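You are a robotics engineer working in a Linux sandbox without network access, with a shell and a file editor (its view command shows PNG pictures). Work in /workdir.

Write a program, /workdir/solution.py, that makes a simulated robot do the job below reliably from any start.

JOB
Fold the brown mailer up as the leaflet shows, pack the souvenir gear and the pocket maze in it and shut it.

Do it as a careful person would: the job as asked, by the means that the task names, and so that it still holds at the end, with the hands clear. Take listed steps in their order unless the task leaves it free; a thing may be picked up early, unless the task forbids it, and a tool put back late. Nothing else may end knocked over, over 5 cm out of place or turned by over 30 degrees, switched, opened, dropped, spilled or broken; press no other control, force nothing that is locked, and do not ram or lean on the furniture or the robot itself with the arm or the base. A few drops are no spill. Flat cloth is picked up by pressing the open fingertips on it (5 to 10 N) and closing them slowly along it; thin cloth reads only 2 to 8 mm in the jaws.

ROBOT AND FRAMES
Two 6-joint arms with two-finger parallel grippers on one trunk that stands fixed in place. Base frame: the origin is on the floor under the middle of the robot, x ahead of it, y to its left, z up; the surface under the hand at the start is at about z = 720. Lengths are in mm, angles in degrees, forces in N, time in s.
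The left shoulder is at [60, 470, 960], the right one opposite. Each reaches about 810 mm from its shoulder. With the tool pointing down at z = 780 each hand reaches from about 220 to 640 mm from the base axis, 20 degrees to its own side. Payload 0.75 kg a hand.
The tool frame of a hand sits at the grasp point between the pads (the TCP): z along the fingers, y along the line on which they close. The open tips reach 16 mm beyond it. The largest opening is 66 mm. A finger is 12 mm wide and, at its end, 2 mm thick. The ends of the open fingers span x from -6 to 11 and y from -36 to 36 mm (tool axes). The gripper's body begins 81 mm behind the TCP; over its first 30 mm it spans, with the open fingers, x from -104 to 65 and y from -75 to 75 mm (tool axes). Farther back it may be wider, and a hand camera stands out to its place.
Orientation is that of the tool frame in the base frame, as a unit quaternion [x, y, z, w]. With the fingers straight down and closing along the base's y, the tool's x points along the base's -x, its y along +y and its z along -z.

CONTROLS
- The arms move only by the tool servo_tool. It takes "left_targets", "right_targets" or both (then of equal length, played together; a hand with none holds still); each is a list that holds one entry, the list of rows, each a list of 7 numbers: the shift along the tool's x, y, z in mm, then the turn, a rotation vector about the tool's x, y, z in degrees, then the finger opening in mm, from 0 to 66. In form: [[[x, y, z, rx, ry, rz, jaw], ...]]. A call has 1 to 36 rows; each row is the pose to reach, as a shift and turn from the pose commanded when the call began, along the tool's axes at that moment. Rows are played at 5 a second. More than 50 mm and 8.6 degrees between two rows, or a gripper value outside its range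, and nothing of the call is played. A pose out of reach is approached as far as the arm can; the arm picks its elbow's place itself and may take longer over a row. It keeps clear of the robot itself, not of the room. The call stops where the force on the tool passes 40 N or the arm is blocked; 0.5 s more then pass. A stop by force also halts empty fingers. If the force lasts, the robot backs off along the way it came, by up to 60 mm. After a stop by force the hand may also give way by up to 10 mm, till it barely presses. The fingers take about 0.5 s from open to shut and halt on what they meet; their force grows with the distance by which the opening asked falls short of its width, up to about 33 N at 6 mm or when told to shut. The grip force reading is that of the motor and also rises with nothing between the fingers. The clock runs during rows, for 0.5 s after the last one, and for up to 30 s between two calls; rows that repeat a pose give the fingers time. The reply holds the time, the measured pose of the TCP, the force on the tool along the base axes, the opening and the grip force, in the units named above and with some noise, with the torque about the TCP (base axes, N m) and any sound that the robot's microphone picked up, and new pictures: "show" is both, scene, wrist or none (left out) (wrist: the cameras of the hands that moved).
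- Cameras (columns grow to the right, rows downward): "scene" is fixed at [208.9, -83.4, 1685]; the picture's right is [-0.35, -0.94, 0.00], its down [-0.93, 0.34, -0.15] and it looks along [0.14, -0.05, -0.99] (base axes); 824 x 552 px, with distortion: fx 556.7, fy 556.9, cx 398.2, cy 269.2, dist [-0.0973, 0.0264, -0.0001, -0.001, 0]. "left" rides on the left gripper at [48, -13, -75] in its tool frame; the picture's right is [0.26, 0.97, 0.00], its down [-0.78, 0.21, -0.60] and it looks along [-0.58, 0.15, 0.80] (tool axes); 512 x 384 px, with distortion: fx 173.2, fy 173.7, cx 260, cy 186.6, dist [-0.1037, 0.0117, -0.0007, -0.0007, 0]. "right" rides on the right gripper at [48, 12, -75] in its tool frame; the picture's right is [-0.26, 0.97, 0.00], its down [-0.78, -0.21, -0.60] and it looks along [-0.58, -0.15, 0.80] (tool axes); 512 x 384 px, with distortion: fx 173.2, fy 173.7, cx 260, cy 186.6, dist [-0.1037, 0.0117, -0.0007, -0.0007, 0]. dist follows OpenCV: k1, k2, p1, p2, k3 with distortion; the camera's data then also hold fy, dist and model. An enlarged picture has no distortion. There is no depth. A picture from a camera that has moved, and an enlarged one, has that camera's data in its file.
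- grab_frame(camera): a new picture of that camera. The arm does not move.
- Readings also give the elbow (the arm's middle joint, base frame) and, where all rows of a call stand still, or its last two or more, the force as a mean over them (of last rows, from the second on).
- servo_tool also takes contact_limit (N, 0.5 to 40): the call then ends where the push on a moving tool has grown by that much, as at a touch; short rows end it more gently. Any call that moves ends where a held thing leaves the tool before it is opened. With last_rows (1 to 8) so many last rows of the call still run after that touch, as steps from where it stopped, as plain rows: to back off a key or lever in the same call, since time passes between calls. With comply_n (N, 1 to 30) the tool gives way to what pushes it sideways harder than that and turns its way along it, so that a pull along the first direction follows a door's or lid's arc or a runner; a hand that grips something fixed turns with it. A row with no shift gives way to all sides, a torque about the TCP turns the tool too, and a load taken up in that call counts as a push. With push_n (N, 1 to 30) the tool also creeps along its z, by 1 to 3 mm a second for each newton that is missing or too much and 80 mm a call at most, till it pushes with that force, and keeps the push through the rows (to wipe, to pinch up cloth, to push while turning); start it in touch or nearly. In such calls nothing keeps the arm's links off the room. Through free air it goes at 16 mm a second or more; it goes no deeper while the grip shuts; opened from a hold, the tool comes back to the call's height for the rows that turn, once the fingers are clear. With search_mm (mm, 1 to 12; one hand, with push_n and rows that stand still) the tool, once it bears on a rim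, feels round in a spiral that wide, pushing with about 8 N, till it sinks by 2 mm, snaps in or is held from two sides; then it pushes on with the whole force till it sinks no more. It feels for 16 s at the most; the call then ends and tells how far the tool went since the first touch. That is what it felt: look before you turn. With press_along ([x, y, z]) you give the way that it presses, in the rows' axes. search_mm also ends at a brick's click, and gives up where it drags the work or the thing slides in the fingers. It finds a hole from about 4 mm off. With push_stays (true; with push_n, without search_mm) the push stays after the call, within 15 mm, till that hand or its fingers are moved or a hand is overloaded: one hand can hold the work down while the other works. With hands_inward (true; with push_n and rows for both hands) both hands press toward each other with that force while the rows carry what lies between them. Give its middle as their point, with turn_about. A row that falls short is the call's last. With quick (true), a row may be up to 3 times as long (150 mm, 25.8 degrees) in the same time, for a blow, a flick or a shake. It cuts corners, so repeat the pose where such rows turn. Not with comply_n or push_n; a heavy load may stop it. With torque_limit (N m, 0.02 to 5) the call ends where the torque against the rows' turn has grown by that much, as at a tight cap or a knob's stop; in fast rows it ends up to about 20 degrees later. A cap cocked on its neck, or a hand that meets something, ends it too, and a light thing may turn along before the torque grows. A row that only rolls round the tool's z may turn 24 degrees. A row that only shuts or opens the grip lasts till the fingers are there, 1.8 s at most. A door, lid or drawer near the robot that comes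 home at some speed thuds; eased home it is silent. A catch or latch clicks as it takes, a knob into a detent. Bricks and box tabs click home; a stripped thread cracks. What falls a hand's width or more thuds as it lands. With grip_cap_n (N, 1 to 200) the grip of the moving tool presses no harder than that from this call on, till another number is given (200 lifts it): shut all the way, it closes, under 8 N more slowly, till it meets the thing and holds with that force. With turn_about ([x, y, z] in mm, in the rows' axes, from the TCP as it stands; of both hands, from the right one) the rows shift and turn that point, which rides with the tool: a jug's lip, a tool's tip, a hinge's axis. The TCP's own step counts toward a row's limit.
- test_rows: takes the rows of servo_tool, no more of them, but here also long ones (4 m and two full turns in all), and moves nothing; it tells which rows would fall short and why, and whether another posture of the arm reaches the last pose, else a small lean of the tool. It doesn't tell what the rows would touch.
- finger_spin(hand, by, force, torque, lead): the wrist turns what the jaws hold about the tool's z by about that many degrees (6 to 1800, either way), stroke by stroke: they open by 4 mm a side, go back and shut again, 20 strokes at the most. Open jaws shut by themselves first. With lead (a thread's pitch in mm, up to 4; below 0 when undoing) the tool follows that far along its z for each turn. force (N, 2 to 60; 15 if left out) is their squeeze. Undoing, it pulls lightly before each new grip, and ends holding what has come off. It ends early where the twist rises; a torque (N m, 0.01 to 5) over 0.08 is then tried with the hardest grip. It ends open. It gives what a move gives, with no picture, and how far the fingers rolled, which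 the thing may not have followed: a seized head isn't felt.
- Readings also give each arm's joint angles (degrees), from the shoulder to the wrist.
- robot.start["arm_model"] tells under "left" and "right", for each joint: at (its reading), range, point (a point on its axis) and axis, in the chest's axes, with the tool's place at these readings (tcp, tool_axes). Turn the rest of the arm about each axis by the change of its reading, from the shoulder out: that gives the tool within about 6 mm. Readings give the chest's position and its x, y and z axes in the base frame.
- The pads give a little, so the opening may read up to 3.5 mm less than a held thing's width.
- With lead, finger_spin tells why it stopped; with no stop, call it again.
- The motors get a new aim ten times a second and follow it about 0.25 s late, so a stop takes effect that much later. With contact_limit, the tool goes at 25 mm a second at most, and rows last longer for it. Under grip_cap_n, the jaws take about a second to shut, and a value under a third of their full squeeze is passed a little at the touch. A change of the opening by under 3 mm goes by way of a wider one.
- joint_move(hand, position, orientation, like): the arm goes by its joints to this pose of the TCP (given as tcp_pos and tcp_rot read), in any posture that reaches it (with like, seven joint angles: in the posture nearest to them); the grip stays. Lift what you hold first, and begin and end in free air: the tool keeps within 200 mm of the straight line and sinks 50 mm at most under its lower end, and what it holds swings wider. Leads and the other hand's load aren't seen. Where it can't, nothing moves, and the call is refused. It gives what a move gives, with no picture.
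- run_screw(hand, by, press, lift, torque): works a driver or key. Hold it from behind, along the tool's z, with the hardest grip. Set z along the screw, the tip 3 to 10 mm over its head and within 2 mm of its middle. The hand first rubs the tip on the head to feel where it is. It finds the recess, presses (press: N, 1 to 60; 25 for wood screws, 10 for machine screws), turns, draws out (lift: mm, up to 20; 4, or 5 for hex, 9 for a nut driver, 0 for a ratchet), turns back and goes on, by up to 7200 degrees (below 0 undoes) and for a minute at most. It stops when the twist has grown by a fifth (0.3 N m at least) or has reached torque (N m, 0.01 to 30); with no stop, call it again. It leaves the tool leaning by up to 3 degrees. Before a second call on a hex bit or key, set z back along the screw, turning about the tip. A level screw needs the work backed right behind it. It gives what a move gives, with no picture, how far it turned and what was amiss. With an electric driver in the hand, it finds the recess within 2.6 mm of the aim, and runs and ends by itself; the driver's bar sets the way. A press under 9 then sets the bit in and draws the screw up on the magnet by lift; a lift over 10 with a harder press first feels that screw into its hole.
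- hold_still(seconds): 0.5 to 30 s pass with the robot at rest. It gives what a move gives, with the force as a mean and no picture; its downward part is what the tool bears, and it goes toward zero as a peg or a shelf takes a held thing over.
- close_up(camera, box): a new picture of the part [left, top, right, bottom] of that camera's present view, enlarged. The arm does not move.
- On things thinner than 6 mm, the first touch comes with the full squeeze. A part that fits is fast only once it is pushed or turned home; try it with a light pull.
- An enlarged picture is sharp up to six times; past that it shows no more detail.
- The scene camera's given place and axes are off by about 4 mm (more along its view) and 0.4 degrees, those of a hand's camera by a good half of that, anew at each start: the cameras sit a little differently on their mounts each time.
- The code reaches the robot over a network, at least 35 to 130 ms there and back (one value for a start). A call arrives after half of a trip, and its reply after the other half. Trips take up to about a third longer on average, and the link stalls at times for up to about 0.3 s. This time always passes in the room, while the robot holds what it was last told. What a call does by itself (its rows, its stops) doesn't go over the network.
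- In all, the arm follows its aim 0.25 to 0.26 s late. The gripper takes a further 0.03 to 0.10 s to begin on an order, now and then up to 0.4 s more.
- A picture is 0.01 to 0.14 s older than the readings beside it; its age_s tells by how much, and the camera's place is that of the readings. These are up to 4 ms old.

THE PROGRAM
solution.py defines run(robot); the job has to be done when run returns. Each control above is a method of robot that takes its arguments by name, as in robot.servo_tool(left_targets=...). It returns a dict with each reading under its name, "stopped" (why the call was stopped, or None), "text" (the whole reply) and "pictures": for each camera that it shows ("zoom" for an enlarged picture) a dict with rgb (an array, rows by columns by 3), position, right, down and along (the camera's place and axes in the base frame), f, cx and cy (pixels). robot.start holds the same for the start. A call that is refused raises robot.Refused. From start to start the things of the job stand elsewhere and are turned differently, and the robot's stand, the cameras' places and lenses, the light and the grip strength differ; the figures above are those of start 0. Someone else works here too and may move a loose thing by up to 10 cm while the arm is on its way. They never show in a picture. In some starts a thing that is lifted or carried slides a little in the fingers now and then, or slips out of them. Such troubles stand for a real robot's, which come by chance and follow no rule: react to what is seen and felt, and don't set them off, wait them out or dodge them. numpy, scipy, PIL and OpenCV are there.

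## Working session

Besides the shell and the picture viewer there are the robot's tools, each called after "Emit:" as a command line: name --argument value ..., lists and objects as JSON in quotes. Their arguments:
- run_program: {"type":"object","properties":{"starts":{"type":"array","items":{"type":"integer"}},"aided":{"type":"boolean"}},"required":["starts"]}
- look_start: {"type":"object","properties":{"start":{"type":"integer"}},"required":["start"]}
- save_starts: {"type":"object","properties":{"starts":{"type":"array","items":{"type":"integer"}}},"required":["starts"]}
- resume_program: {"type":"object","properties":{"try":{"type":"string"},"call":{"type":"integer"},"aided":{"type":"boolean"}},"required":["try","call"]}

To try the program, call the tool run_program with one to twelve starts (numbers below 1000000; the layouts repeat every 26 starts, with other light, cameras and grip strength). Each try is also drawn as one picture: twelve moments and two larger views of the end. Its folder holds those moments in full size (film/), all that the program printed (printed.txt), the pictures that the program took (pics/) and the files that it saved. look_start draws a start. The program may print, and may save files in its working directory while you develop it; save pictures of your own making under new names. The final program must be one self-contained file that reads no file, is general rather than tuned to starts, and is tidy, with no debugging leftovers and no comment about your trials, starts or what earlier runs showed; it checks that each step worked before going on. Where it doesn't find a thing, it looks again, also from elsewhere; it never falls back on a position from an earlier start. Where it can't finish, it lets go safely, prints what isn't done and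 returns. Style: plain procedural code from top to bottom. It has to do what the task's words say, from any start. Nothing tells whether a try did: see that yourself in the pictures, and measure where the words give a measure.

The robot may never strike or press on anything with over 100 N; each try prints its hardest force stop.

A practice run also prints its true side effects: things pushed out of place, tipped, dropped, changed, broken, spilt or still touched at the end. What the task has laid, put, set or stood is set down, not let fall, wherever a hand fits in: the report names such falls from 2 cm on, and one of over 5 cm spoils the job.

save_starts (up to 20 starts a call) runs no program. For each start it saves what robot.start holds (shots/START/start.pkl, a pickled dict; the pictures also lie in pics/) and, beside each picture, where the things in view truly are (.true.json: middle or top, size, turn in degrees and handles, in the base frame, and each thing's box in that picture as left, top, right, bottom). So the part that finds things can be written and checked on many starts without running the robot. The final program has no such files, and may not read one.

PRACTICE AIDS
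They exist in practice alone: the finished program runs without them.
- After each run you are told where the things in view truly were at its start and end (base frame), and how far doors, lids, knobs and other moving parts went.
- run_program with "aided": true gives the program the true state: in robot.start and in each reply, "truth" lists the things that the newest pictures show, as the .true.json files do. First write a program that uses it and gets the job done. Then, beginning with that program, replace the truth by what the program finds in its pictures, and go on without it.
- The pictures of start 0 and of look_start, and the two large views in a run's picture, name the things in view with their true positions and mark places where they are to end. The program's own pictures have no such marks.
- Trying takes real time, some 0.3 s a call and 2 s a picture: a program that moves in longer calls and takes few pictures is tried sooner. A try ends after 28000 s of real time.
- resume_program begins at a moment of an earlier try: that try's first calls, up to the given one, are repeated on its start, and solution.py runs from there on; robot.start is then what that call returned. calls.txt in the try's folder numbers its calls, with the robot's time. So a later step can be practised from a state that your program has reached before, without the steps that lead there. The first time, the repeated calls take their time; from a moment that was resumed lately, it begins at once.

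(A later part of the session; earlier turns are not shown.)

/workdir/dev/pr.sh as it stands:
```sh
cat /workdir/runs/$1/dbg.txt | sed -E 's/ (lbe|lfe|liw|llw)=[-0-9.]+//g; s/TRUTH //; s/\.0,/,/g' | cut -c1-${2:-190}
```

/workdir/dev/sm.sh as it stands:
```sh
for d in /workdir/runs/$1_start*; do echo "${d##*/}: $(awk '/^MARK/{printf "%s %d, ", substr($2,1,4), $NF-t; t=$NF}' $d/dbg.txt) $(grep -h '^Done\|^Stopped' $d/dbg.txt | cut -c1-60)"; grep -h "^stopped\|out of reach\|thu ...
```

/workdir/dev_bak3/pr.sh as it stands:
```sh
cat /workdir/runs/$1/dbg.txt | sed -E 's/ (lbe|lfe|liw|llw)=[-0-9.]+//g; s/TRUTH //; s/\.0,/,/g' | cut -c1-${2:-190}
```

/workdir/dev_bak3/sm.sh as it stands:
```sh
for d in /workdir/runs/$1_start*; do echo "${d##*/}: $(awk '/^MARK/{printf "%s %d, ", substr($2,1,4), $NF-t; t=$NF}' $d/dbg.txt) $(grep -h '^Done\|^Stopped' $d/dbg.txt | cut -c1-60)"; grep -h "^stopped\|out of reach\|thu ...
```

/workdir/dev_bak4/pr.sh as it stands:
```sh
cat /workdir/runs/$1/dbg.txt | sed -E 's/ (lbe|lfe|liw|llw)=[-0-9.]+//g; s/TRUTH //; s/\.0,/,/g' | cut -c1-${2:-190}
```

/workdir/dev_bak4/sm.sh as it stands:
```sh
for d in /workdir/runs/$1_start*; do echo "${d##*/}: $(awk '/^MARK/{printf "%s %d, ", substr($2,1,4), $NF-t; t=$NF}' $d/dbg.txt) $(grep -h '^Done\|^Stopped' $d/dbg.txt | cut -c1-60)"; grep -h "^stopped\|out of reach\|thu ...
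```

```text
truly, at the end (base frame, mm): brown mailer middle [343.0, 35.0, 721.0], turned -84.0 degrees; brown mailer left wall top middle [334.0, 120.0, 781.0], turned to 82.9 degrees (shut 90.0, open 0.0); brown mailer left outer wall middle [334.0, 123.0, 751.0], turned to 89.6 degrees (shut 90.0, open 0.0); brown mailer left lid wing middle [335.0, 110.0, 760.0], turned to 94.4 degrees (shut 90.0, open 0.0); brown mailer left inner wall middle [335.0, 116.0, 752.0], turned to 96.3 degrees (shut 90.0, open 0.0); purple plug middle [400.0, 468.0, 728.0], turned -90.0 degrees; brown mailer right wall top middle [352.0, -49.0, 781.0], turned to 85.7 degrees (shut 90.0, open 0.0); brown mailer lid middle [343.0, 35.0, 782.0], turned to 87.3 degrees (shut 90.0, open 0.0); brown mailer right outer wall middle [352.0, -53.0, 751.0], turned to 89.5 degrees (shut 90.0, open 0.0); brown mailer right lid wing middle [350.0, -40.0, 760.0], turned to 93.3 degrees (shut 90.0, open 0.0); brown mailer tuck flap middle [293.0, 30.0, 757.0], turned to 92.2 degrees (shut 90.0, open 0.0); brown mailer back wall middle [395.0, 41.0, 751.0], turned to 91.3 degrees (shut 90.0, open 0.0); brown mailer front wall middle [290.0, 30.0, 751.0], turned to 89.0 degrees (shut 90.0, open 0.0)
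truly, parts that move: brown mailer back wall turns from 90 (shut) to 0 (open) degrees: -0 at the start, -0.1 to 143 on the way, 91.3 at the end; brown mailer right lid wing turns from 90 (shut) to 0 (open) degrees: -0 at the start, -2.3 to 158.6 on the way, 93.3 at the end; brown mailer left back ear turns from 90 (shut) to 0 (open) degrees: 0 at the start, -16.2 to 137.1 on the way, 89.5 at the end; brown mailer left outer wall turns from 90 (shut) to 0 (open) degrees: -0 at the start, -0.2 to 90.5 on the way, 89.6 at the end; brown mailer lid turns from 90 (shut) to 0 (open) degrees: -0 at the start, -3.9 to 91.3 on the way, 87.3 at the end; brown mailer left wall top turns from 90 (shut) to 0 (open) degrees: -0 at the start, -0 to 91.1 on the way, 82.9 at the end; brown mailer left lid wing turns from 90 (shut) to 0 (open) degrees: 0 at the start, 0 to 160.6 on the way, 94.4 at the end; brown mailer right back ear turns from 90 (shut) to 0 (open) degrees: 0 at the start, -19 to 139.2 on the way, 89.5 at the end
Done.

start 8: the program ran to its end; ended at 1232 s after 603 calls; force stops 0; side effects: none; picture: runs/073_start8/film.png
truly, at the start (base frame, mm): brown mailer middle [320.0, 51.0, 721.0], turned -80.0 degrees; souvenir gear middle [447.0, -124.0, 728.0], turned 79.0 degrees; brown mailer inside top [324.0, 51.0, 723.0], turned -80.0 degrees; pocket maze middle [601.0, -73.0, 728.0], turned 18.0 degrees; brown mailer right inner wall middle [351.0, -130.0, 721.0], turned to 0.0 degrees (shut 90.0, open 0.0); brown mailer right wall top middle [345.0, -98.0, 721.0], turned to 0.0 degrees (shut 90.0, open 0.0); brown mailer right outer wall middle [340.0, -66.0, 721.0], turned to -0.0 degrees (shut 90.0, open 0.0); brown mailer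 right back ear middle [418.0, -42.0, 721.0], turned to 0.0 degrees (shut 90.0, open 0.0); brown mailer right front ear middle [259.0, -69.0, 721.0], turned to -0.0 degrees (shut 90.0, open 0.0); brown mailer right lid wing middle [497.0, -19.0, 721.0], turned to 0.0 degrees (shut 90.0, open 0.0); brown mailer left outer wall middle [301.0, 167.0, 721.0], turned to -0.0 degrees (shut 90.0, open 0.0); brown mailer back wall middle [401.0, 64.0, 721.0], turned to -0.0 degrees (shut 90.0, open 0.0); brown mailer left back ear middle [382.0, 171.0, 721.0], turned to 0.0 degrees (shut 90.0, open 0.0); brown mailer left wall top middle [295.0, 200.0, 721.0], turned to 0.0 degrees (shut 90.0, open 0.0); brown mailer front wall middle [240.0, 37.0, 721.0], turned to -0.0 degrees (shut 90.0, open 0.0); brown mailer left front ear middle [223.0, 144.0, 721.0], turned to -0.0 degrees (shut 90.0, open 0.0)
truly, at the end (base frame, mm): brown mailer left wall top middle [337.0, 127.0, 781.0], turned to 82.9 degrees (shut 90.0, open 0.0); brown mailer left outer wall middle [337.0, 130.0, 751.0], turned to 89.6 degrees (shut 90.0, open 0.0); brown mailer left inner wall middle [337.0, 123.0, 752.0], turned to 96.3 degrees (shut 90.0, open 0.0); brown mailer left lid wing middle [338.0, 117.0, 757.0], turned to 93.7 degrees (shut 90.0, open 0.0); brown mailer right wall top middle [343.0, -44.0, 781.0], turned to 80.4 degrees (shut 90.0, open 0.0); brown mailer lid middle [340.0, 41.0, 778.0], turned to 91.3 degrees (shut 90.0, open 0.0); brown mailer right outer wall middle [343.0, -47.0, 751.0], turned to 89.6 degrees (shut 90.0, open 0.0); brown mailer right inner wall middle [343.0, -40.0, 753.0], turned to 98.8 degrees (shut 90.0, open 0.0); brown mailer front wall middle [287.0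, 40.0, 751.0], turned to 89.0 degrees (shut 90.0, open 0.0); brown mailer tuck flap middle [290.0, 40.0, 750.0], turned to 88.3 degrees (shut 90.0, open 0.0); brown mailer back wall middle [392.0, 43.0, 751.0], turned to 91.3 degrees (shut 90.0, open 0.0)
truly, parts that move: brown mailer right inner wall turns from 90 (shut) to 0 (open) degrees: 0 at the start, 0 to 109.3 on the way, 98.8 at the end; brown mailer right wall top turns from 90 (shut) to 0 (open) degrees: 0 at the start, 0 to 84.1 on the way, 80.4 at the end; brown mailer right outer wall turns from 90 (shut) to 0 (open) degrees: -0 at the start, -0.2 to 90.6 on the way, 89.6 at the end; brown mailer right back ear turns from 90 (shut) to 0 (open) degrees: 0 at the start, -19.2 to 136.8 on the way, 89.5 at the end; brown mailer right front ear turns from 90 (shut) to 0 (open) degrees: -0 at the start, -15.9 to 141 on the way, 90 at the end; brown mailer right lid wing turns from 90 (shut) to 0 (open) degrees: 0 at the start, -1.3 to 159.4 on the way, 93.7 at the end; brown mailer left outer wall turns from 90 (shut) to 0 (open) degrees: -0 at the start, -0.2 to 90.5 on the way, 89.6 at the end; brown mailer back wall turns from 90 (shut) to 0 (open) degrees: -0 at the start, -0.2 to 143.1 on the way, 91.3 at the end
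Done.

start 11: the program ran to its end; ended at 1592 s after 766 calls; force stops 0; side effects: none; picture: runs/073_start11/film.png
truly, at the start (base frame, mm): brown mailer middle [365.0, 141.0, 721.0], turned -97.0 degrees; souvenir gear middle [373.0, -141.0, 728.0], turned 166.0 degrees; brown mailer inside top [369.0, 141.0, 723.0], turned -97.0 degrees; pocket maze middle [608.0, -125.0, 728.0], turned -67.0 degrees; brown mailer right inner wall middle [343.0, -40.0, 721.0], turned to 0.0 degrees (shut 90.0, open 0.0); brown mailer right wall top middle [347.0, -8.0, 721.0], turned to 0.0 degrees (shut 90.0, open 0.0); brown mailer right outer wall middle [351.0, 24.0, 721.0], turned to -0.0 degrees (shut 90.0, open 0.0); brown mailer left outer wall middle [379.0, 258.0, 721.0], turned to -0.0 degrees (shut 90.0, open 0.0); brown mailer right back ear middle [432.0, 24.0, 721.0], turned to 0.0 degrees (shut 90.0, open 0.0); brown mailer right front ear middle [272.0, 44.0, 721.0], turned to -0.0 degrees (shut 90.0, open 0.0); brown mailer left wall top middle [383.0, 291.0, 721.0], turned to 0.0 degrees (shut 90.0, open 0.0); brown mailer left front ear middle [298.0, 258.0, 721.0], turned to -0.0 degrees (shut 90.0, open 0.0); brown mailer left back ear middle [458.0, 239.0, 721.0], turned to 0.0 degrees (shut 90.0, open 0.0); brown mailer front wall middle [284.0, 151.0, 721.0], turned to 0.0 degrees (shut 90.0, open 0.0); brown mailer back wall middle [446.0, 131.0, 721.0], turned to -0.0 degrees (shut 90.0, open 0.0); brown mailer left inner wall middle [387.0, 323.0, 721.0], turned to 0.0 degrees (shut 90.0, open 0.0)
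truly, at the end (base frame, mm): brown mailer middle [363.0, 36.0, 721.0], turned -93.0 degrees; pocket maze middle [359.0, 3.0, 731.0], turned -43.0 degrees; brown mailer left lid wing middle [364.0, 112.0, 793.0], turned to 92.7 degrees (shut 90.0, open 0.0); brown mailer left wall top middle [368.0, 121.0, 781.0], turned to 84.3 degrees (shut 90.0, open 0.0); brown mailer left outer wall middle [368.0, 125.0, 751.0], turned to 89.6 degrees (shut 90.0, open 0.0); brown mailer left inner wall middle [368.0, 118.0, 752.0], turned to 94.9 degrees (shut 90.0, open 0.0); brown mailer tuck flap middle [307.0, 39.0, 831.0], turned to 56.1 degrees (shut 90.0, open 0.0); brown mailer lid middle [373.0, 36.0, 810.0], turned to 52.9 degrees (shut 90.0, open 0.0); brown mailer right wall top middle [358.0, -49.0, 781.0], turned to 83.5 degrees (shut 90.0, open 0.0); brown mailer right lid wing middle [356.0, -40.0, 793.0], turned to 92.4 degrees (shut 90.0, open 0.0); brown mailer right outer wall middle [358.0, -52.0, 751.0], turned to 89.6 degrees (shut 90.0, open 0.0); brown mailer front wall middle [311.0, 39.0, 751.0], turned to 91.3 degrees (shut 90.0, open 0.0); brown mailer right inner wall middle [358.0, -45.0, 752.0], turned to 95.8 degrees (shut 90.0, open 0.0); purple lead middle [343.0, 605.0, 723.0]
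truly, parts that move: brown mailer right inner wall turns from 90 (shut) to 0 (open) degrees: 0 at the start, 0 to 109 on the way, 95.8 at the end; brown mailer right wall top turns from 90 (shut) to 0 (open) degrees: 0 at the start, -1.6 to 88.9 on the way, 83.5 at the end; brown mailer right outer wall turns from 90 (shut) to 0 (open) degrees: -0 at the start, -0.2 to 90.6 on the way, 89.6 at the end; brown mailer left outer wall turns from 90 (shut) to 0 (open) degrees: -0 at the start, -0.2 to 90.5 on the way, 89.6 at the end; brown mailer right back ear turns from 90 (shut) to 0 (open) degrees: 0 at the start, -17.4 to 140.7 on the way, 89.5 at the end; brown mailer right front ear turns from 90 (shut) to 0 (open) degrees: -0 at the start, -22 to 143.7 on the way, 89.5 at the end; brown mailer left wall top turns from 90 (shut) to 0 (open) degrees: 0 at the start, 0 to 92.3 on the way, 84.3 at the end; brown mailer left front ear turns from 90 (shut) to 0 (open) degrees: -0 at the start, -22 to 140.3 on the way, 89.5 at the end
Stopped: the lid does not stay shut. Not done: shut the mailer

start 13: the program ran to its end; ended at 1065 s after 538 calls; force stops 3, the hardest at 40 N; side effects: none; picture: runs/073_start13/film.png
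truly, at the start (base frame, mm): brown mailer middle [369.0, 113.0, 722.0], turned -69.0 degrees; souvenir gear middle [355.0, -179.0, 728.0], turned 82.0 degrees; brown mailer inside top [373.0, 115.0, 723.0], turned -69.0 degrees; pocket maze middle [478.0, -153.0, 728.0], turned -95.0 degrees; brown mailer left outer wall middle [327.0, 223.0, 722.0], turned to -0.0 degrees (shut 90.0, open 0.0); brown mailer left back ear middle [406.0, 243.0, 722.0], turned to -0.0 degrees (shut 90.0, open 0.0); brown mailer back wall middle [446.0, 143.0, 722.0], turned to -0.0 degrees (shut 90.0, open 0.0); brown mailer left wall top middle [315.0, 254.0, 722.0], turned to -0.0 degrees (shut 90.0, open 0.0); brown mailer left front ear middle [255.0, 185.0, 722.0], turned to -0.0 degrees (shut 90.0, open 0.0); brown mailer left inner wall middle [303.0, 284.0, 722.0], turned to -0.0 degrees (shut 90.0, open 0.0); brown mailer front wall middle [293.0, 84.0, 722.0], turned to -0.0 degrees (shut 90.0, open 0.0); brown mailer left lid wing middle [486.0, 263.0, 722.0], turned to -0.0 degrees (shut 90.0, open 0.0); brown mailer right inner wall middle [435.0, -58.0, 722.0], turned to -0.0 degrees (shut 90.0, open 0.0); brown mailer lid middle [521.0, 171.0, 722.0], turned to 0.0 degrees (shut 90.0, open 0.0); brown mailer right wall top middle [423.0, -28.0, 722.0], turned to -0.0 degrees (shut 90.0, open 0.0); brown mailer right front ear middle [332.0, -17.0, 722.0], turned to -0.0 degrees (shut 90.0, open 0.0)
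truly, at the end (base frame, mm): brown mailer middle [411.0, 25.0, 721.0], turned -90.0 degrees; brown mailer inside top [415.0, 25.0, 723.0], turned -90.0 degrees; pocket maze middle [494.0, -127.0, 728.0], turned -95.0 degrees; brown mailer left inner wall middle [412.0, 181.0, 787.0], turned to 15.4 degrees (shut 90.0, open 0.0); brown mailer left wall top middle [412.0, 162.0, 761.0], turned to 1.0 degrees (shut 90.0, open 0.0); brown mailer left lid wing middle [479.0, 123.0, 831.0], turned to 14.6 degrees (shut 90.0, open 0.0); brown mailer left front ear middle [376.0, 114.0, 753.0], turned to 80.5 degrees (shut 90.0, open 0.0); brown mailer right wall top middle [410.0, -100.0, 771.0], turned to 40.2 degrees (shut 90.0, open 0.0); brown mailer left outer wall middle [412.0, 136.0, 740.0], turned to 39.1 degrees (shut 90.0, open 0.0); brown mailer right inner wall middle [410.0, -74.0, 787.0], turned to 63.3 degrees (shut 90.0, open 0.0); brown mailer left back ear middle [447.0, 114.0, 753.0], turned to 79.4 degrees (shut 90.0, open 0.0); brown mailer right lid wing middle [483.0, -74.0, 830.0], turned to 1.4 degrees (shut 90.0, open 0.0); brown mailer right outer wall middle [410.0, -82.0, 745.0], turned to 50.9 degrees (shut 90.0, open 0.0); brown mailer right front ear middle [376.0, -63.0, 753.0], turned to 81.3 degrees (shut 90.0, open 0.0); brown mailer right back ear middle [446.0, -64.0, 753.0], turned to 80.9 degrees (shut 90.0, open 0.0); brown mailer tuck flap middle [497.0, 25.0, 905.0], turned to 0.2 degrees (shut 90.0, open 0.0)
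truly, parts that move: brown mailer left outer wall turns from 90 (shut) to 0 (open) degrees: -0 at the start, -0.2 to 85.8 on the way, 39.1 at the end; brown mailer left back ear turns from 90 (shut) to 0 (open) degrees: -0 at the start, -15.9 to 137.1 on the way, 79.4 at the end; brown mailer back wall turns from 90 (shut) to 0 (open) degrees: -0 at the start, -0.1 to 143 on the way, 79.1 at the end; brown mailer left wall top turns from 90 (shut) to 0 (open) degrees: -0 at the start, -0 to 8.9 on the way, 1 at the end; brown mailer left front ear turns from 90 (shut) to 0 (open) degrees: -0 at the start, -10.9 to 138.4 on the way, 80.5 at the end; brown mailer left inner wall turns from 90 (shut) to 0 (open) degrees: -0 at the start, -0 to 37.2 on the way, 15.4 at the end; brown mailer front wall turns from 90 (shut) to 0 (open) degrees: -0 at the start, -0 to 140.1 on the way, 80 at the end; brown mailer left lid wing turns from 90 (shut) to 0 (open) degrees: -0 at the start, -0 to 36.7 on the way, 14.6 at the end
The step broke off: it found no way there; nothing moved
The step broke off: it found no way there; nothing moved
The step broke off: it found no way there; nothing moved
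Stopped: the right wall's tabs are not in their slots. Not done: fold the mailer; pack the gear and the maze; shut the mailer

start 14: the program ran to its end; ended at 1177 s after 585 calls; force stops 0; side effects: none; picture: runs/073_start14/film.png
truly, at the start (base frame, mm): brown mailer middle [366.0, 133.0, 721.0], turned -96.0 degrees; souvenir gear middle [350.0, -147.0, 728.0], turned 4.0 degrees; brown mailer inside top [370.0, 132.0, 723.0], turned -96.0 degrees; pocket maze middle [614.0, -109.0, 728.0], turned -152.0 degrees; brown mailer left outer wall middle [378.0, 250.0, 721.0], turned to -0.0 degrees (shut 90.0, open 0.0); brown mailer back wall middle [448.0, 124.0, 721.0], turned to -0.0 degrees (shut 90.0, open 0.0); brown mailer left back ear middle [457.0, 232.0, 721.0], turned to 0.0 degrees (shut 90.0, open 0.0); brown mailer front wall middle [285.0, 141.0, 721.0], turned to 0.0 degrees (shut 90.0, open 0.0); brown mailer right inner wall middle [348.0, -50.0, 721.0], turned to 0.0 degrees (shut 90.0, open 0.0); brown mailer left wall top middle [381.0, 283.0, 721.0], turned to 0.0 degrees (shut 90.0, open 0.0); brown mailer left front ear middle [297.0, 248.0, 721.0], turned to -0.0 degrees (shut 90.0, open 0.0); brown mailer right wall top middle [351.0, -18.0, 721.0], turned to 0.0 degrees (shut 90.0, open 0.0); brown mailer left inner wall middle [384.0, 315.0, 721.0], turned to 0.0 degrees (shut 90.0, open 0.0); brown mailer lid middle [528.0, 116.0, 721.0], turned to -0.0 degrees (shut 90.0, open 0.0); brown mailer left lid wing middle [538.0, 214.0, 721.0], turned to 0.0 degrees (shut 90.0, open 0.0); brown mailer right outer wall middle [354.0, 15.0, 721.0], turned to -0.0 degrees (shut 90.0, open 0.0)
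truly, at the end (base frame, mm): brown mailer left wall top middle [335.0, 127.0, 781.0], turned to 83.0 degrees (shut 90.0, open 0.0); brown mailer left outer wall middle [335.0, 130.0, 751.0], turned to 89.6 degrees (shut 90.0, open 0.0); brown mailer left inner wall middle [335.0, 123.0, 752.0], turned to 96.3 degrees (shut 90.0, open 0.0); brown mailer left lid wing middle [337.0, 117.0, 757.0], turned to 92.4 degrees (shut 90.0, open 0.0); brown mailer right wall top middle [347.0, -44.0, 781.0], turned to 84.1 degrees (shut 90.0, open 0.0); brown mailer lid middle [341.0, 42.0, 778.0], turned to 91.3 degrees (shut 90.0, open 0.0); brown mailer right outer wall middle [347.0, -47.0, 751.0], turned to 89.6 degrees (shut 90.0, open 0.0); brown mailer right inner wall middle [346.0, -40.0, 752.0], turned to 95.2 degrees (shut 90.0, open 0.0); brown mailer back wall middle [393.0, 45.0, 751.0], turned to 91.3 degrees (shut 90.0, open 0.0); brown mailer tuck flap middle [291.0, 38.0, 750.0], turned to 88.3 degrees (shut 90.0, open 0.0); brown mailer front wall middle [288.0, 38.0, 751.0], turned to 89.1 degrees (shut 90.0, open 0.0)
truly, parts that move: brown mailer left outer wall turns from 90 (shut) to 0 (open) degrees: -0 at the start, -0.2 to 90.5 on the way, 89.6 at the end; brown mailer back wall turns from 90 (shut) to 0 (open) degrees: -0 at the start, -0.1 to 143 on the way, 91.3 at the end; brown mailer left back ear turns from 90 (shut) to 0 (open) degrees: 0 at the start, -16.1 to 137.2 on the way, 89.5 at the end; brown mailer front wall turns from 90 (shut) to 0 (open) degrees: 0 at the start, 0 to 142.5 on the way, 89.1 at the end; brown mailer right inner wall turns from 90 (shut) to 0 (open) degrees: 0 at the start, 0 to 108.8 on the way, 95.2 at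 the end; brown mailer left wall top turns from 90 (shut) to 0 (open) degrees: 0 at the start, 0 to 91.9 on the way, 83 at the end; brown mailer left front ear turns from 90 (shut) to 0 (open) degrees: -0 at the start, -16.9 to 138.9 on the way, 89.5 at the end; brown mailer right wall top turns from 90 (shut) to 0 (open) degrees: 0 at the start, 0 to 90.2 on the way, 84.1 at the end
Done.

start 17: the program ran to its end; ended at 1352 s after 648 calls; force stops 0; side effects: none; picture: runs/073_start17/film.png
truly, at the start (base frame, mm): brown mailer middle [264.0, 71.0, 721.0], turned -110.0 degrees; souvenir gear middle [220.0, -204.0, 728.0], turned -53.0 degrees; brown mailer inside top [268.0, 70.0, 723.0], turned -110.0 degrees; pocket maze middle [354.0, -204.0, 728.0], turned -16.0 degrees; brown mailer back wall middle [341.0, 43.0, 721.0], turned to -0.0 degrees (shut 90.0, open 0.0); brown mailer lid middle [417.0, 16.0, 721.0], turned to -0.0 degrees (shut 90.0, open 0.0); brown mailer left back ear middle [377.0, 145.0, 721.0], turned to 0.0 degrees (shut 90.0, open 0.0); brown mailer left lid wing middle [451.0, 108.0, 721.0], turned to 0.0 degrees (shut 90.0, open 0.0); brown mailer right back ear middle [303.0, -58.0, 721.0], turned to 0.0 degrees (shut 90.0, open 0.0); brown mailer left outer wall middle [304.0, 182.0, 721.0], turned to -0.0 degrees (shut 90.0, open 0.0); brown mailer right lid wing middle [383.0, -77.0, 721.0], turned to 0.0 degrees (shut 90.0, open 0.0); brown mailer tuck flap middle [489.0, -10.0, 721.0], turned to -0.0 degrees (shut 90.0, open 0.0); brown mailer right outer wall middle [224.0, -40.0, 721.0], turned to -0.0 degrees (shut 90.0, open 0.0); brown mailer left wall top middle [316.0, 213.0, 721.0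], turned to 0.0 degrees (shut 90.0, open 0.0); brown mailer front wall middle [187.0, 99.0, 721.0], turned to 0.0 degrees (shut 90.0, open 0.0); brown mailer right wall top middle [212.0, -70.0, 721.0], turned to 0.0 degrees (shut 90.0, open 0.0)
truly, at the end (base frame, mm): brown mailer left wall top middle [334.0, 120.0, 781.0], turned to 83.3 degrees (shut 90.0, open 0.0); brown mailer left outer wall middle [334.0, 123.0, 751.0], turned to 89.6 degrees (shut 90.0, open 0.0); brown mailer left inner wall middle [334.0, 116.0, 752.0], turned to 95.9 degrees (shut 90.0, open 0.0); brown mailer left lid wing middle [335.0, 111.0, 757.0], turned to 93.4 degrees (shut 90.0, open 0.0); brown mailer right wall top middle [335.0, -50.0, 781.0], turned to 82.4 degrees (shut 90.0, open 0.0); brown mailer lid middle [335.0, 35.0, 778.0], turned to 91.3 degrees (shut 90.0, open 0.0); brown mailer right outer wall middle [335.0, -54.0, 751.0], turned to 89.6 degrees (shut 90.0, open 0.0); brown mailer right inner wall middle [335.0, -47.0, 752.0], turned to 96.8 degrees (shut 90.0, open 0.0); brown mailer front wall middle [281.0, 34.0, 751.0], turned to 89.0 degrees (shut 90.0, open 0.0); brown mailer tuck flap middle [284.0, 34.0, 750.0], turned to 88.3 degrees (shut 90.0, open 0.0); brown mailer back wall middle [386.0, 35.0, 751.0], turned to 91.3 degrees (shut 90.0, open 0.0); mailer leaflet middle [705.0, 115.0, 853.0], turned -91.0 degrees
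truly, parts that move: brown mailer back wall turns from 90 (shut) to 0 (open) degrees: -0 at the start, -0.1 to 142.8 on the way, 91.3 at the end; brown mailer lid turns from 90 (shut) to 0 (open) degrees: -0 at the start, -2.9 to 91.4 on the way, 91.3 at the end; brown mailer left back ear turns from 90 (shut) to 0 (open) degrees: 0 at the start, -15.9 to 138.2 on the way, 89.5 at the end; brown mailer left lid wing turns from 90 (shut) to 0 (open) degrees: 0 at the start, 0 to 159.3 on the way, 93.4 at the end; brown mailer right back ear turns from 90 (shut) to 0 (open) degrees: 0 at the start, -18.6 to 138.7 on the way, 89.8 at the end; brown mailer left outer wall turns from 90 (shut) to 0 (open) degrees: -0 at the start, -0.2 to 90.5 on the way, 89.6 at the end; brown mailer right lid wing turns from 90 (shut) to 0 (open) degrees: 0 at the start, -0.6 to 160.2 on the way, 93.8 at the end; brown mailer tuck flap turns from 90 (shut) to 0 (open) degrees: -0 at the start, -0 to 121.9 on the way, 88.3 at the end
Done.

start 18: the program ran to its end; ended at 1264 s after 602 calls; force stops 0; side effects: none; picture: runs/073_start18/film.png
truly, at the start (base frame, mm): brown mailer middle [353.0, 89.0, 721.0], turned -81.0 degrees; souvenir gear middle [325.0, -117.0, 731.0], turned -112.0 degrees; brown mailer inside top [357.0, 90.0, 723.0], turned -81.0 degrees; pocket maze middle [518.0, -125.0, 728.0], turned -178.0 degrees; brown mailer left outer wall middle [335.0, 205.0, 721.0], turned to -0.0 degrees (shut 90.0, open 0.0); brown mailer left wall top middle [329.0, 238.0, 721.0], turned to 0.0 degrees (shut 90.0, open 0.0); brown mailer left back ear middle [416.0, 208.0, 721.0], turned to 0.0 degrees (shut 90.0, open 0.0); brown mailer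 left inner wall middle [324.0, 270.0, 721.0], turned to 0.0 degrees (shut 90.0, open 0.0); brown mailer left front ear middle [257.0, 183.0, 721.0], turned to -0.0 degrees (shut 90.0, open 0.0); brown mailer back wall middle [435.0, 102.0, 721.0], turned to -0.0 degrees (shut 90.0, open 0.0); brown mailer left lid wing middle [498.0, 212.0, 721.0], turned to 0.0 degrees (shut 90.0, open 0.0); brown mailer right inner wall middle [383.0, -92.0, 721.0], turned to 0.0 degrees (shut 90.0, open 0.0); brown mailer front wall middle [273.0, 76.0, 721.0], turned to 0.0 degrees (shut 90.0, open 0.0); brown mailer right wall top middle [377.0, -60.0, 721.0], turned to -0.0 degrees (shut 90.0, open 0.0); brown mailer lid middle [514.0, 115.0, 721.0], turned to -0.0 degrees (shut 90.0, open 0.0); brown mailer right front ear middle [291.0, -31.0, 721.0], turned to -0.0 degrees (shut 90.0, open 0.0)
truly, at the end (base frame, mm): brown mailer left wall top middle [345.0, 129.0, 781.0], turned to 82.9 degrees (shut 90.0, open 0.0); brown mailer left outer wall middle [345.0, 132.0, 751.0], turned to 89.6 degrees (shut 90.0, open 0.0); brown mailer left inner wall middle [345.0, 125.0, 752.0], turned to 96.3 degrees (shut 90.0, open 0.0); brown mailer left lid wing middle [346.0, 120.0, 757.0], turned to 93.7 degrees (shut 90.0, open 0.0); brown mailer right wall top middle [352.0, -41.0, 781.0], turned to 82.5 degrees (shut 90.0, open 0.0); brown mailer lid middle [349.0, 44.0, 778.0], turned to 91.3 degrees (shut 90.0, open 0.0); brown mailer right outer wall middle [352.0, -45.0, 751.0], turned to 89.6 degrees (shut 90.0, open 0.0); brown mailer right inner wall middle [351.0, -37.0, 752.0], turned to 96.7 degrees (shut 90.0, open 0.0); brown mailer front wall middle [295.0, 42.0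, 751.0], turned to 89.0 degrees (shut 90.0, open 0.0); brown mailer tuck flap middle [298.0, 42.0, 750.0], turned to 88.3 degrees (shut 90.0, open 0.0); purple plug middle [450.0, 568.0, 728.0], turned -90.0 degrees; purple lead middle [343.0, 605.0, 723.0]
truly, parts that move: brown mailer left outer wall turns from 90 (shut) to 0 (open) degrees: -0 at the start, -0.2 to 90.5 on the way, 89.6 at the end; brown mailer left wall top turns from 90 (shut) to 0 (open) degrees: 0 at the start, 0 to 89.8 on the way, 82.9 at the end; brown mailer left back ear turns from 90 (shut) to 0 (open) degrees: 0 at the start, -16.1 to 137 on the way, 89.5 at the end; brown mailer left inner wall turns from 90 (shut) to 0 (open) degrees: 0 at the start, -0.3 to 108.7 on the way, 96.3 at the end; brown mailer left front ear turns from 90 (shut) to 0 (open) degrees: -0 at the start, -14.2 to 141.2 on the way, 89.5 at the end; brown mailer back wall turns from 90 (shut) to 0 (open) degrees: -0 at the start, -0.2 to 142.9 on the way, 91.3 at the end; brown mailer left lid wing turns from 90 (shut) to 0 (open) degrees: 0 at the start, 0 to 159.3 on the way, 93.7 at the end; brown mailer right inner wall turns from 90 (shut) to 0 (open) degrees: 0 at the start, 0 to 108.2 on the way, 96.7 at the end
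Done.
```

```bash
cd /workdir; sh dev/sm.sh 073; grep -c resync runs/073_start*/dbg.txt | tr '\n' ' '; echo; sh dev/pr.sh 073_start2 170 | sed -n '/MARK wings/,$p' | head -60
```

```text
073_start0: laid 205, cent 105, prie 126, wall 93, ears 126, rais 102, clos 78, clos 81, pack 104, wing 172, crea 23, end 70,  Done.
073_start10: laid 249, cent 104, prie 120, wall 93, ears 126, rais 101, clos 77, clos 81, pack 107, wing 171, crea 52, wing 82, crea 34, wing 76, crea 29, end 50,  Stopped: the lid does not stay shut. Not done: shut the mail
      TEXT 668 ["left hand : row 17 (row 17: the arm would meet the robot's body; short by 3.0 mm and 0.0 degrees)"]
      stopped: 668 a row fell short
      TEXT 706 ["right hand : row 13 (row 13: the arm would meet the robot's body; short by 11.0 mm and 0.0 degrees)"]
      stopped: 706 a row fell short
      TEXT 723 ["right hand : row 1 (row 1: the arm would meet the robot's body; short by 10.0 mm and 0.0 degrees)"]
      stopped: 723 a row fell short
      TEXT 742 ["left hand : row 4 (row 4: the arm would meet the robot's body; short by 17.0 mm and 3.0 degrees)"]
      stopped: 742 a row fell short
      TEXT 757 ["right hand : row 13 (row 13: the arm would meet the robot's body; short by 13.0 mm and 0.0 degrees)"]
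      stopped: 757 a row fell short
      TEXT 772 ["right hand : row 10 (row 10: the arm would meet the robot's body; short by 9.0 mm and 1.0 degrees)"]
      stopped: 772 a row fell short
073_start11: laid 198, cent 134, prie 132, wall 98, ears 129, rais 101, clos 78, clos 84, pack 110, wing 174, crea 23, wing 89, crea 43, wing 93, crea 44, end 55,  Stopped: the lid does not stay shut. Not done: shut the mail
073_start13: laid 194, cent 102, prie 92, wall 93, ears 124, rais 101, end 355,  Stopped: the right wall's tabs are not in their slots. Not d
      stopped: 422 stopped in row 13 (right hand): the force on the tool passed its limit at 40 N (the readings are from after the stop)
      stopped: 467 stopped in row 13 (right hand): the force on the tool passed its limit at 40 N (the readings are from after the stop)
      stopped: 512 stopped in row 13 (right hand): the force on the tool passed its limit at 40 N (the readings are from after the stop)
073_start14: laid 148, cent 101, prie 88, wall 94, ears 126, rais 99, clos 76, clos 79, pack 101, wing 168, crea 21, end 69,  Done.
      stopped: 553 stopped in row 5 (left hand): the held thing left the tool; the commanded pose is now the measured one
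073_start17: laid 212, cent 138, prie 99, wall 96, ears 127, rais 105, clos 79, clos 83, pack 136, wing 174, crea 23, end 73,  Done.
      stopped: 615 stopped in row 13 (left hand): the held thing left the tool; the commanded pose is now the measured one
073_start18: laid 175, cent 133, prie 96, wall 95, ears 127, rais 98, clos 80, clos 83, pack 104, wing 174, crea 23, end 70,  Done.
073_start2: laid 249, cent 106, prie 99, wall 97, ears 125, rais 100, clos 78, clos 82, pack 106, wing 175, crea 23, wing 90, crea 44, wing 92, crea 44, end 52,  Stopped: the lid does not stay shut. Not done: shut the mail
073_start3: laid 144, cent 102, prie 105, wall 93, ears 124, rais 99, clos 77, clos 79, pack 102, wing 171, crea 22, end 68,  Done.
      stopped: 189 stopped in row 25 (left hand): the force on the tool passed its limit at 40 N (the readings are from after the stop);
073_start4: laid 209, cent 135, prie 124, wall 95, ears 126, rais 101, clos 77, clos 80, pack 105, wing 171, crea 23, end 68,  Done.
073_start5: laid 199, cent 105, prie 100, wall 94, ears 128, rais 101, clos 77, clos 81, pack 103, wing 209, crea 22, end 68,  Done.
073_start8: laid 169, cent 107, prie 93, wall 94, ears 127, rais 100, clos 78, clos 81, pack 116, wing 172, crea 22, end 69,  Done.
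runs/073_start0/dbg.txt:0 runs/073_start10/dbg.txt:2 runs/073_start11/dbg.txt:0 runs/073_start13/dbg.txt:6 runs/073_start14/dbg.txt:1 runs/073_start17/dbg.txt:1 runs/073_start18/dbg.txt:0 runs/073_start2/dbg.txt:2 runs/073_start3/dbg.txt:0 runs/073_start4/dbg.txt:2 runs/073_start5/dbg.txt:0 runs/073_start8/dbg.txt:0 
MARK wings call 601 t 1220.5
  fit left 0.92 [344.6  36.6] -89.3 moved [-1.3 -1.5] b=81.7
survey [344, 35, 721.0] -89.0 0 bw=83.2 fw=90.5 low=89.5 lwt=83.0 rbe=90.9 rfe=90.0 riw=95.7 rlw=94.0 row=90.4 rwt=83.5 tf=70.2
detour left [21, 25] 25
lid (np.float64(37.0), 86) [342, 36, 721.0] -87.0 0 bw=91.3 fw=90.5 lwt=83.0 l=49.4 rfe=89.8 riw=95.6 rlw=94.0 row=90.3 rwt=83.6 tf=70.1
 l tip [-12.1 -46.2 115.5] err [-0.5  3.4  2.1] rot [ 0.3 -0.3  0.1] F [0.7 1.9 6.3] w 66.0 0.1
lid (65, 86) [342, 36, 721.0] -87.0 0 bw=91.3 fw=90.5 lwt=83.0 l=23.9 rfe=89.8 riw=95.6 rlw=94.0 row=90.3 rwt=83.6 tf=70.1
 l tip [-10.1 -17.3 139.7] err [ 1.4 -0.4  0.6] rot [ 0.1 -0.2  0. ] F [-9.5 -5.8 -1. ] w 66.0 0.1
detour left [24, 25] 25
  fit left 0.82 0.56 [341.7  39.6] -87.4 moved [-3.  -2.9] l=24.5 b=90.1
survey [342, 36, 721.0] -87.0 0 bw=91.3 fw=90.5 low=89.6 lwt=83.0 l=23.8 rfe=89.9 riw=95.6 rlw=94.0 row=90.4 rwt=83.6 tf=70.1
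 None None None 
MARK creased call 612 t 1243.6
  fit left 0.79 [343.2  38.3] -86.8 moved [1.4 1.5] b=90.3
survey [342, 36, 721.0] -87.0 0 bw=91.3 fw=90.5 low=89.6 lwt=83.0 l=23.8 rfe=89.9 riw=95.6 rlw=94.0 row=90.4 rwt=83.7 tf=70.1
lid (np.float64(37.0), 86) [342, 36, 721.0] -87.0 0 bw=91.3 fw=90.5 lwt=83.0 l=51.0 rfe=90.0 riw=95.6 rlw=94.0 row=90.4 rwt=83.7 tf=70.4
 l tip [-11.8 -47.2 115.2] err [-0.3  2.3  1.8] rot [ 0.3 -0.1  0.1] F [0.5 1.5 4.3] w 66.0 0.0
lid (36, 65, 118) [344, 36, 721.0] -88.0 0 fw=90.5 lwt=83.0 l=60.5 rfe=90.0 riw=95.5 rlw=94.1 row=90.4 rwt=83.8 tf=99.0
 l tip [ -9.4 -26.2  92.3] err [ 2.1 -7.4 -0.6] rot [-0.4 -0.  -0.4] F [ 7.2 -2.   2.1] w 39.5 1.9
lid (13, 65, 100, 15) [344, 36, 721.0] -88.0 0 fw=91.3 lwt=83.1 l=80.8 rfe=90.0 riw=95.4 rlw=99.0 row=90.4 rwt=83.8 tf=73.8
 l tip [-11.3 -33.4  68.7] err [ 0.3 -2.7 -3.8] rot [-0.4  0.3 -0.4] F [-6.8 -3.6  4.2] w 38.7 0.1
lid (-1, 67) [344, 36, 721.0] -88.0 0 fw=91.3 lwt=83.1 l=86.2 rfe=90.0 riw=95.4 rlw=94.1 row=90.4 rwt=83.8 tf=49.3
 l tip [-13.1 -46.1  65.8] err [-1.6  2.5  5.1] rot [ 0.2 -0.3  0.6] F [-6.5 -1.3 17.4] w 65.9 0.0
detour left [13, 25] 25
  fit left 0.71 0.70 0.98 0.50 [345.5  37.8] -88.3 moved [0.6 2.2] l=53.6
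survey [343, 36, 721.0] -88.0 0 bw=91.3 fw=91.3 low=89.6 lwt=83.1 l=52.5 rfe=89.5 riw=95.4 rlw=94.0 row=89.6 rwt=83.9 tf=56.2
  fit left 0.99 [345.1  37.6] -88.4 moved [ 0.2 -0.4] b=90.9
survey [343, 36, 721.0] -88.0 0 bw=91.3 fw=91.3 low=89.6 lwt=83.1 l=52.5 rlw=94.0 rwt=83.9 tf=56.2
press l tip [-84.7  -3.5  64.1] err [2.8 1.5 1.1] rot [-0.2 -0.5  0.3] F [-7.9 -3.6 28.6] w 46.6 1.4
  fit right 0.98 0.56 [346.8  39.2] -88.1 moved [-1.6  1.8] b=91.5 l=53.1 t=55.4
survey [344, 35, 721.0] -88.0 0 bw=91.3 fw=91.3 low=90.4 lwt=83.1 l=52.4 riw=95.4 rlw=94.0 row=89.6 rwt=83.9 tf=56.2
detour right [16, 19, 25] 25
turned [345, 34, 722.0] -88.0 0 bw=91.2 fw=91.3 low=90.4 lwt=83.1 l=-33.0 riw=95.4 rlw=94.0 rwt=83.8 tf=73.9
 r tip [ 50.5  76.9 178. ] err [-1.5 -0.8 -2.3] rot [-0.4 -0.1  0.2] F [  6.9 -10.6   3.3] w 2.0 24.1
  fit right 0.97 0.40 [348.3  39.7] -87.0 moved [-0.4  1.5] b=89.3 l=-0.5 t=69.9
survey [346, 34, 721.0] -87.0 0 bw=90.9 fw=91.2 low=90.4 lwt=83.1 l=-2.2 riw=95.4 rlw=94.0 row=89.6 rwt=83.8 tf=66.8
 None None None 
MARK wings call 653 t 1333.8
  fit right 0.97 [347.7  39.1] -87.4 moved [ 0.5 -0.6] b=89.5
survey [346, 34, 721.0] -88.0 0 bw=90.9 fw=91.2 low=89.6 lwt=83.1 l=-2.2 riw=95.4 rlw=94.0 row=89.6 rwt=83.8 tf=66.8
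press r tip [83.8 -2.9 66. ] err [-3.7  2.1  3. ] rot [-0.1  0.8 -0.7] F [ 7.6 -7.3 28.2] w 46.7 2.1
detour left [22, 25] 25
  fit left 0.96 [347.6  36.9] -87.8 moved [ 2.2 -0.3] b=89.3
survey [347, 36, 721.0] -87.0 0 bw=90.9 fw=91.2 low=89.6 lwt=83.1 l=-2.2 rfe=90.2 riw=95.4 rlw=94.0 row=90.5 rwt=83.9 tf=66.8
detour left [12, 20] 20
lid (np.float64(37.0), 86) [347, 36, 721.0] -87.0 0 bw=91.0 fw=91.2 lwt=83.1 l=52.0 rfe=90.2 riw=95.3 rlw=93.9 row=90.5 rwt=84.0 tf=66.8
 l tip [-10.4 -47.7 115. ] err [1.1 1.9 1.6] rot [ 0.1 -0.2 -0.2] F [2.6 2.2 4.1] w 66.1 0.7
lid (65, 86) [347, 36, 721.0] -87.0 0 bw=91.1 fw=91.2 lwt=83.1 l=26.6 rfe=90.2 riw=95.3 rlw=93.9 row=90.5 rwt=84.0 tf=66.8
 l tip [-11.5 -17.5 138.4] err [-0.  -0.6 -0.7] rot [ 0.1  0.1 -0.2] F [-8.8 -7.1  0.1] w 66.1 0.0
detour left [0, 9] 9
  fit left 0.97 0.60 [347.5  38.3] -87.7 moved [-1.4 -0.1] l=11.7 b=90.5
survey [347, 37, 721.0] -87.0 0 bw=91.1 fw=91.2 low=89.6 lwt=83.1 l=11.2 rfe=90.1 riw=95.2 rlw=93.9 row=90.5 rwt=84.0 tf=66.8
 None None None 
MARK creased call 673 t 1378.7
  fit left 0.95 [348.1  38.8] -87.5 moved [-0.4  0.7] b=90.6
survey [347, 37, 721.0] -87.0 0 bw=91.1 fw=91.2 low=89.6 lwt=83.1 l=11.2 rfe=90.1 riw=95.2 rlw=93.9 row=90.5 rwt=84.0 tf=66.8
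detour left [16, 25] 25
lid (np.float64(37.0), 86) [347, 37, 721.0] -87.0 0 bw=91.1 fw=91.2 lwt=83.1 l=53.4 rfe=90.0 riw=95.2 rlw=94.0 row=90.4 rwt=84.1 tf=70.4
 l tip [-11.6 -49.3 113.1] err [-0.   0.3 -0.3] rot [ 0.1 -0.1 -0.2] F [1.4 0.9 5.7] w 66.1 0.7
lid (36, 65, 118) [349, 37, 721.0] -88.0 0 fw=91.2 lwt=83.1 l=61.1 rfe=90.0 riw=95.1 rlw=94.5 row=90.4 rwt=84.1 tf=99.5
```

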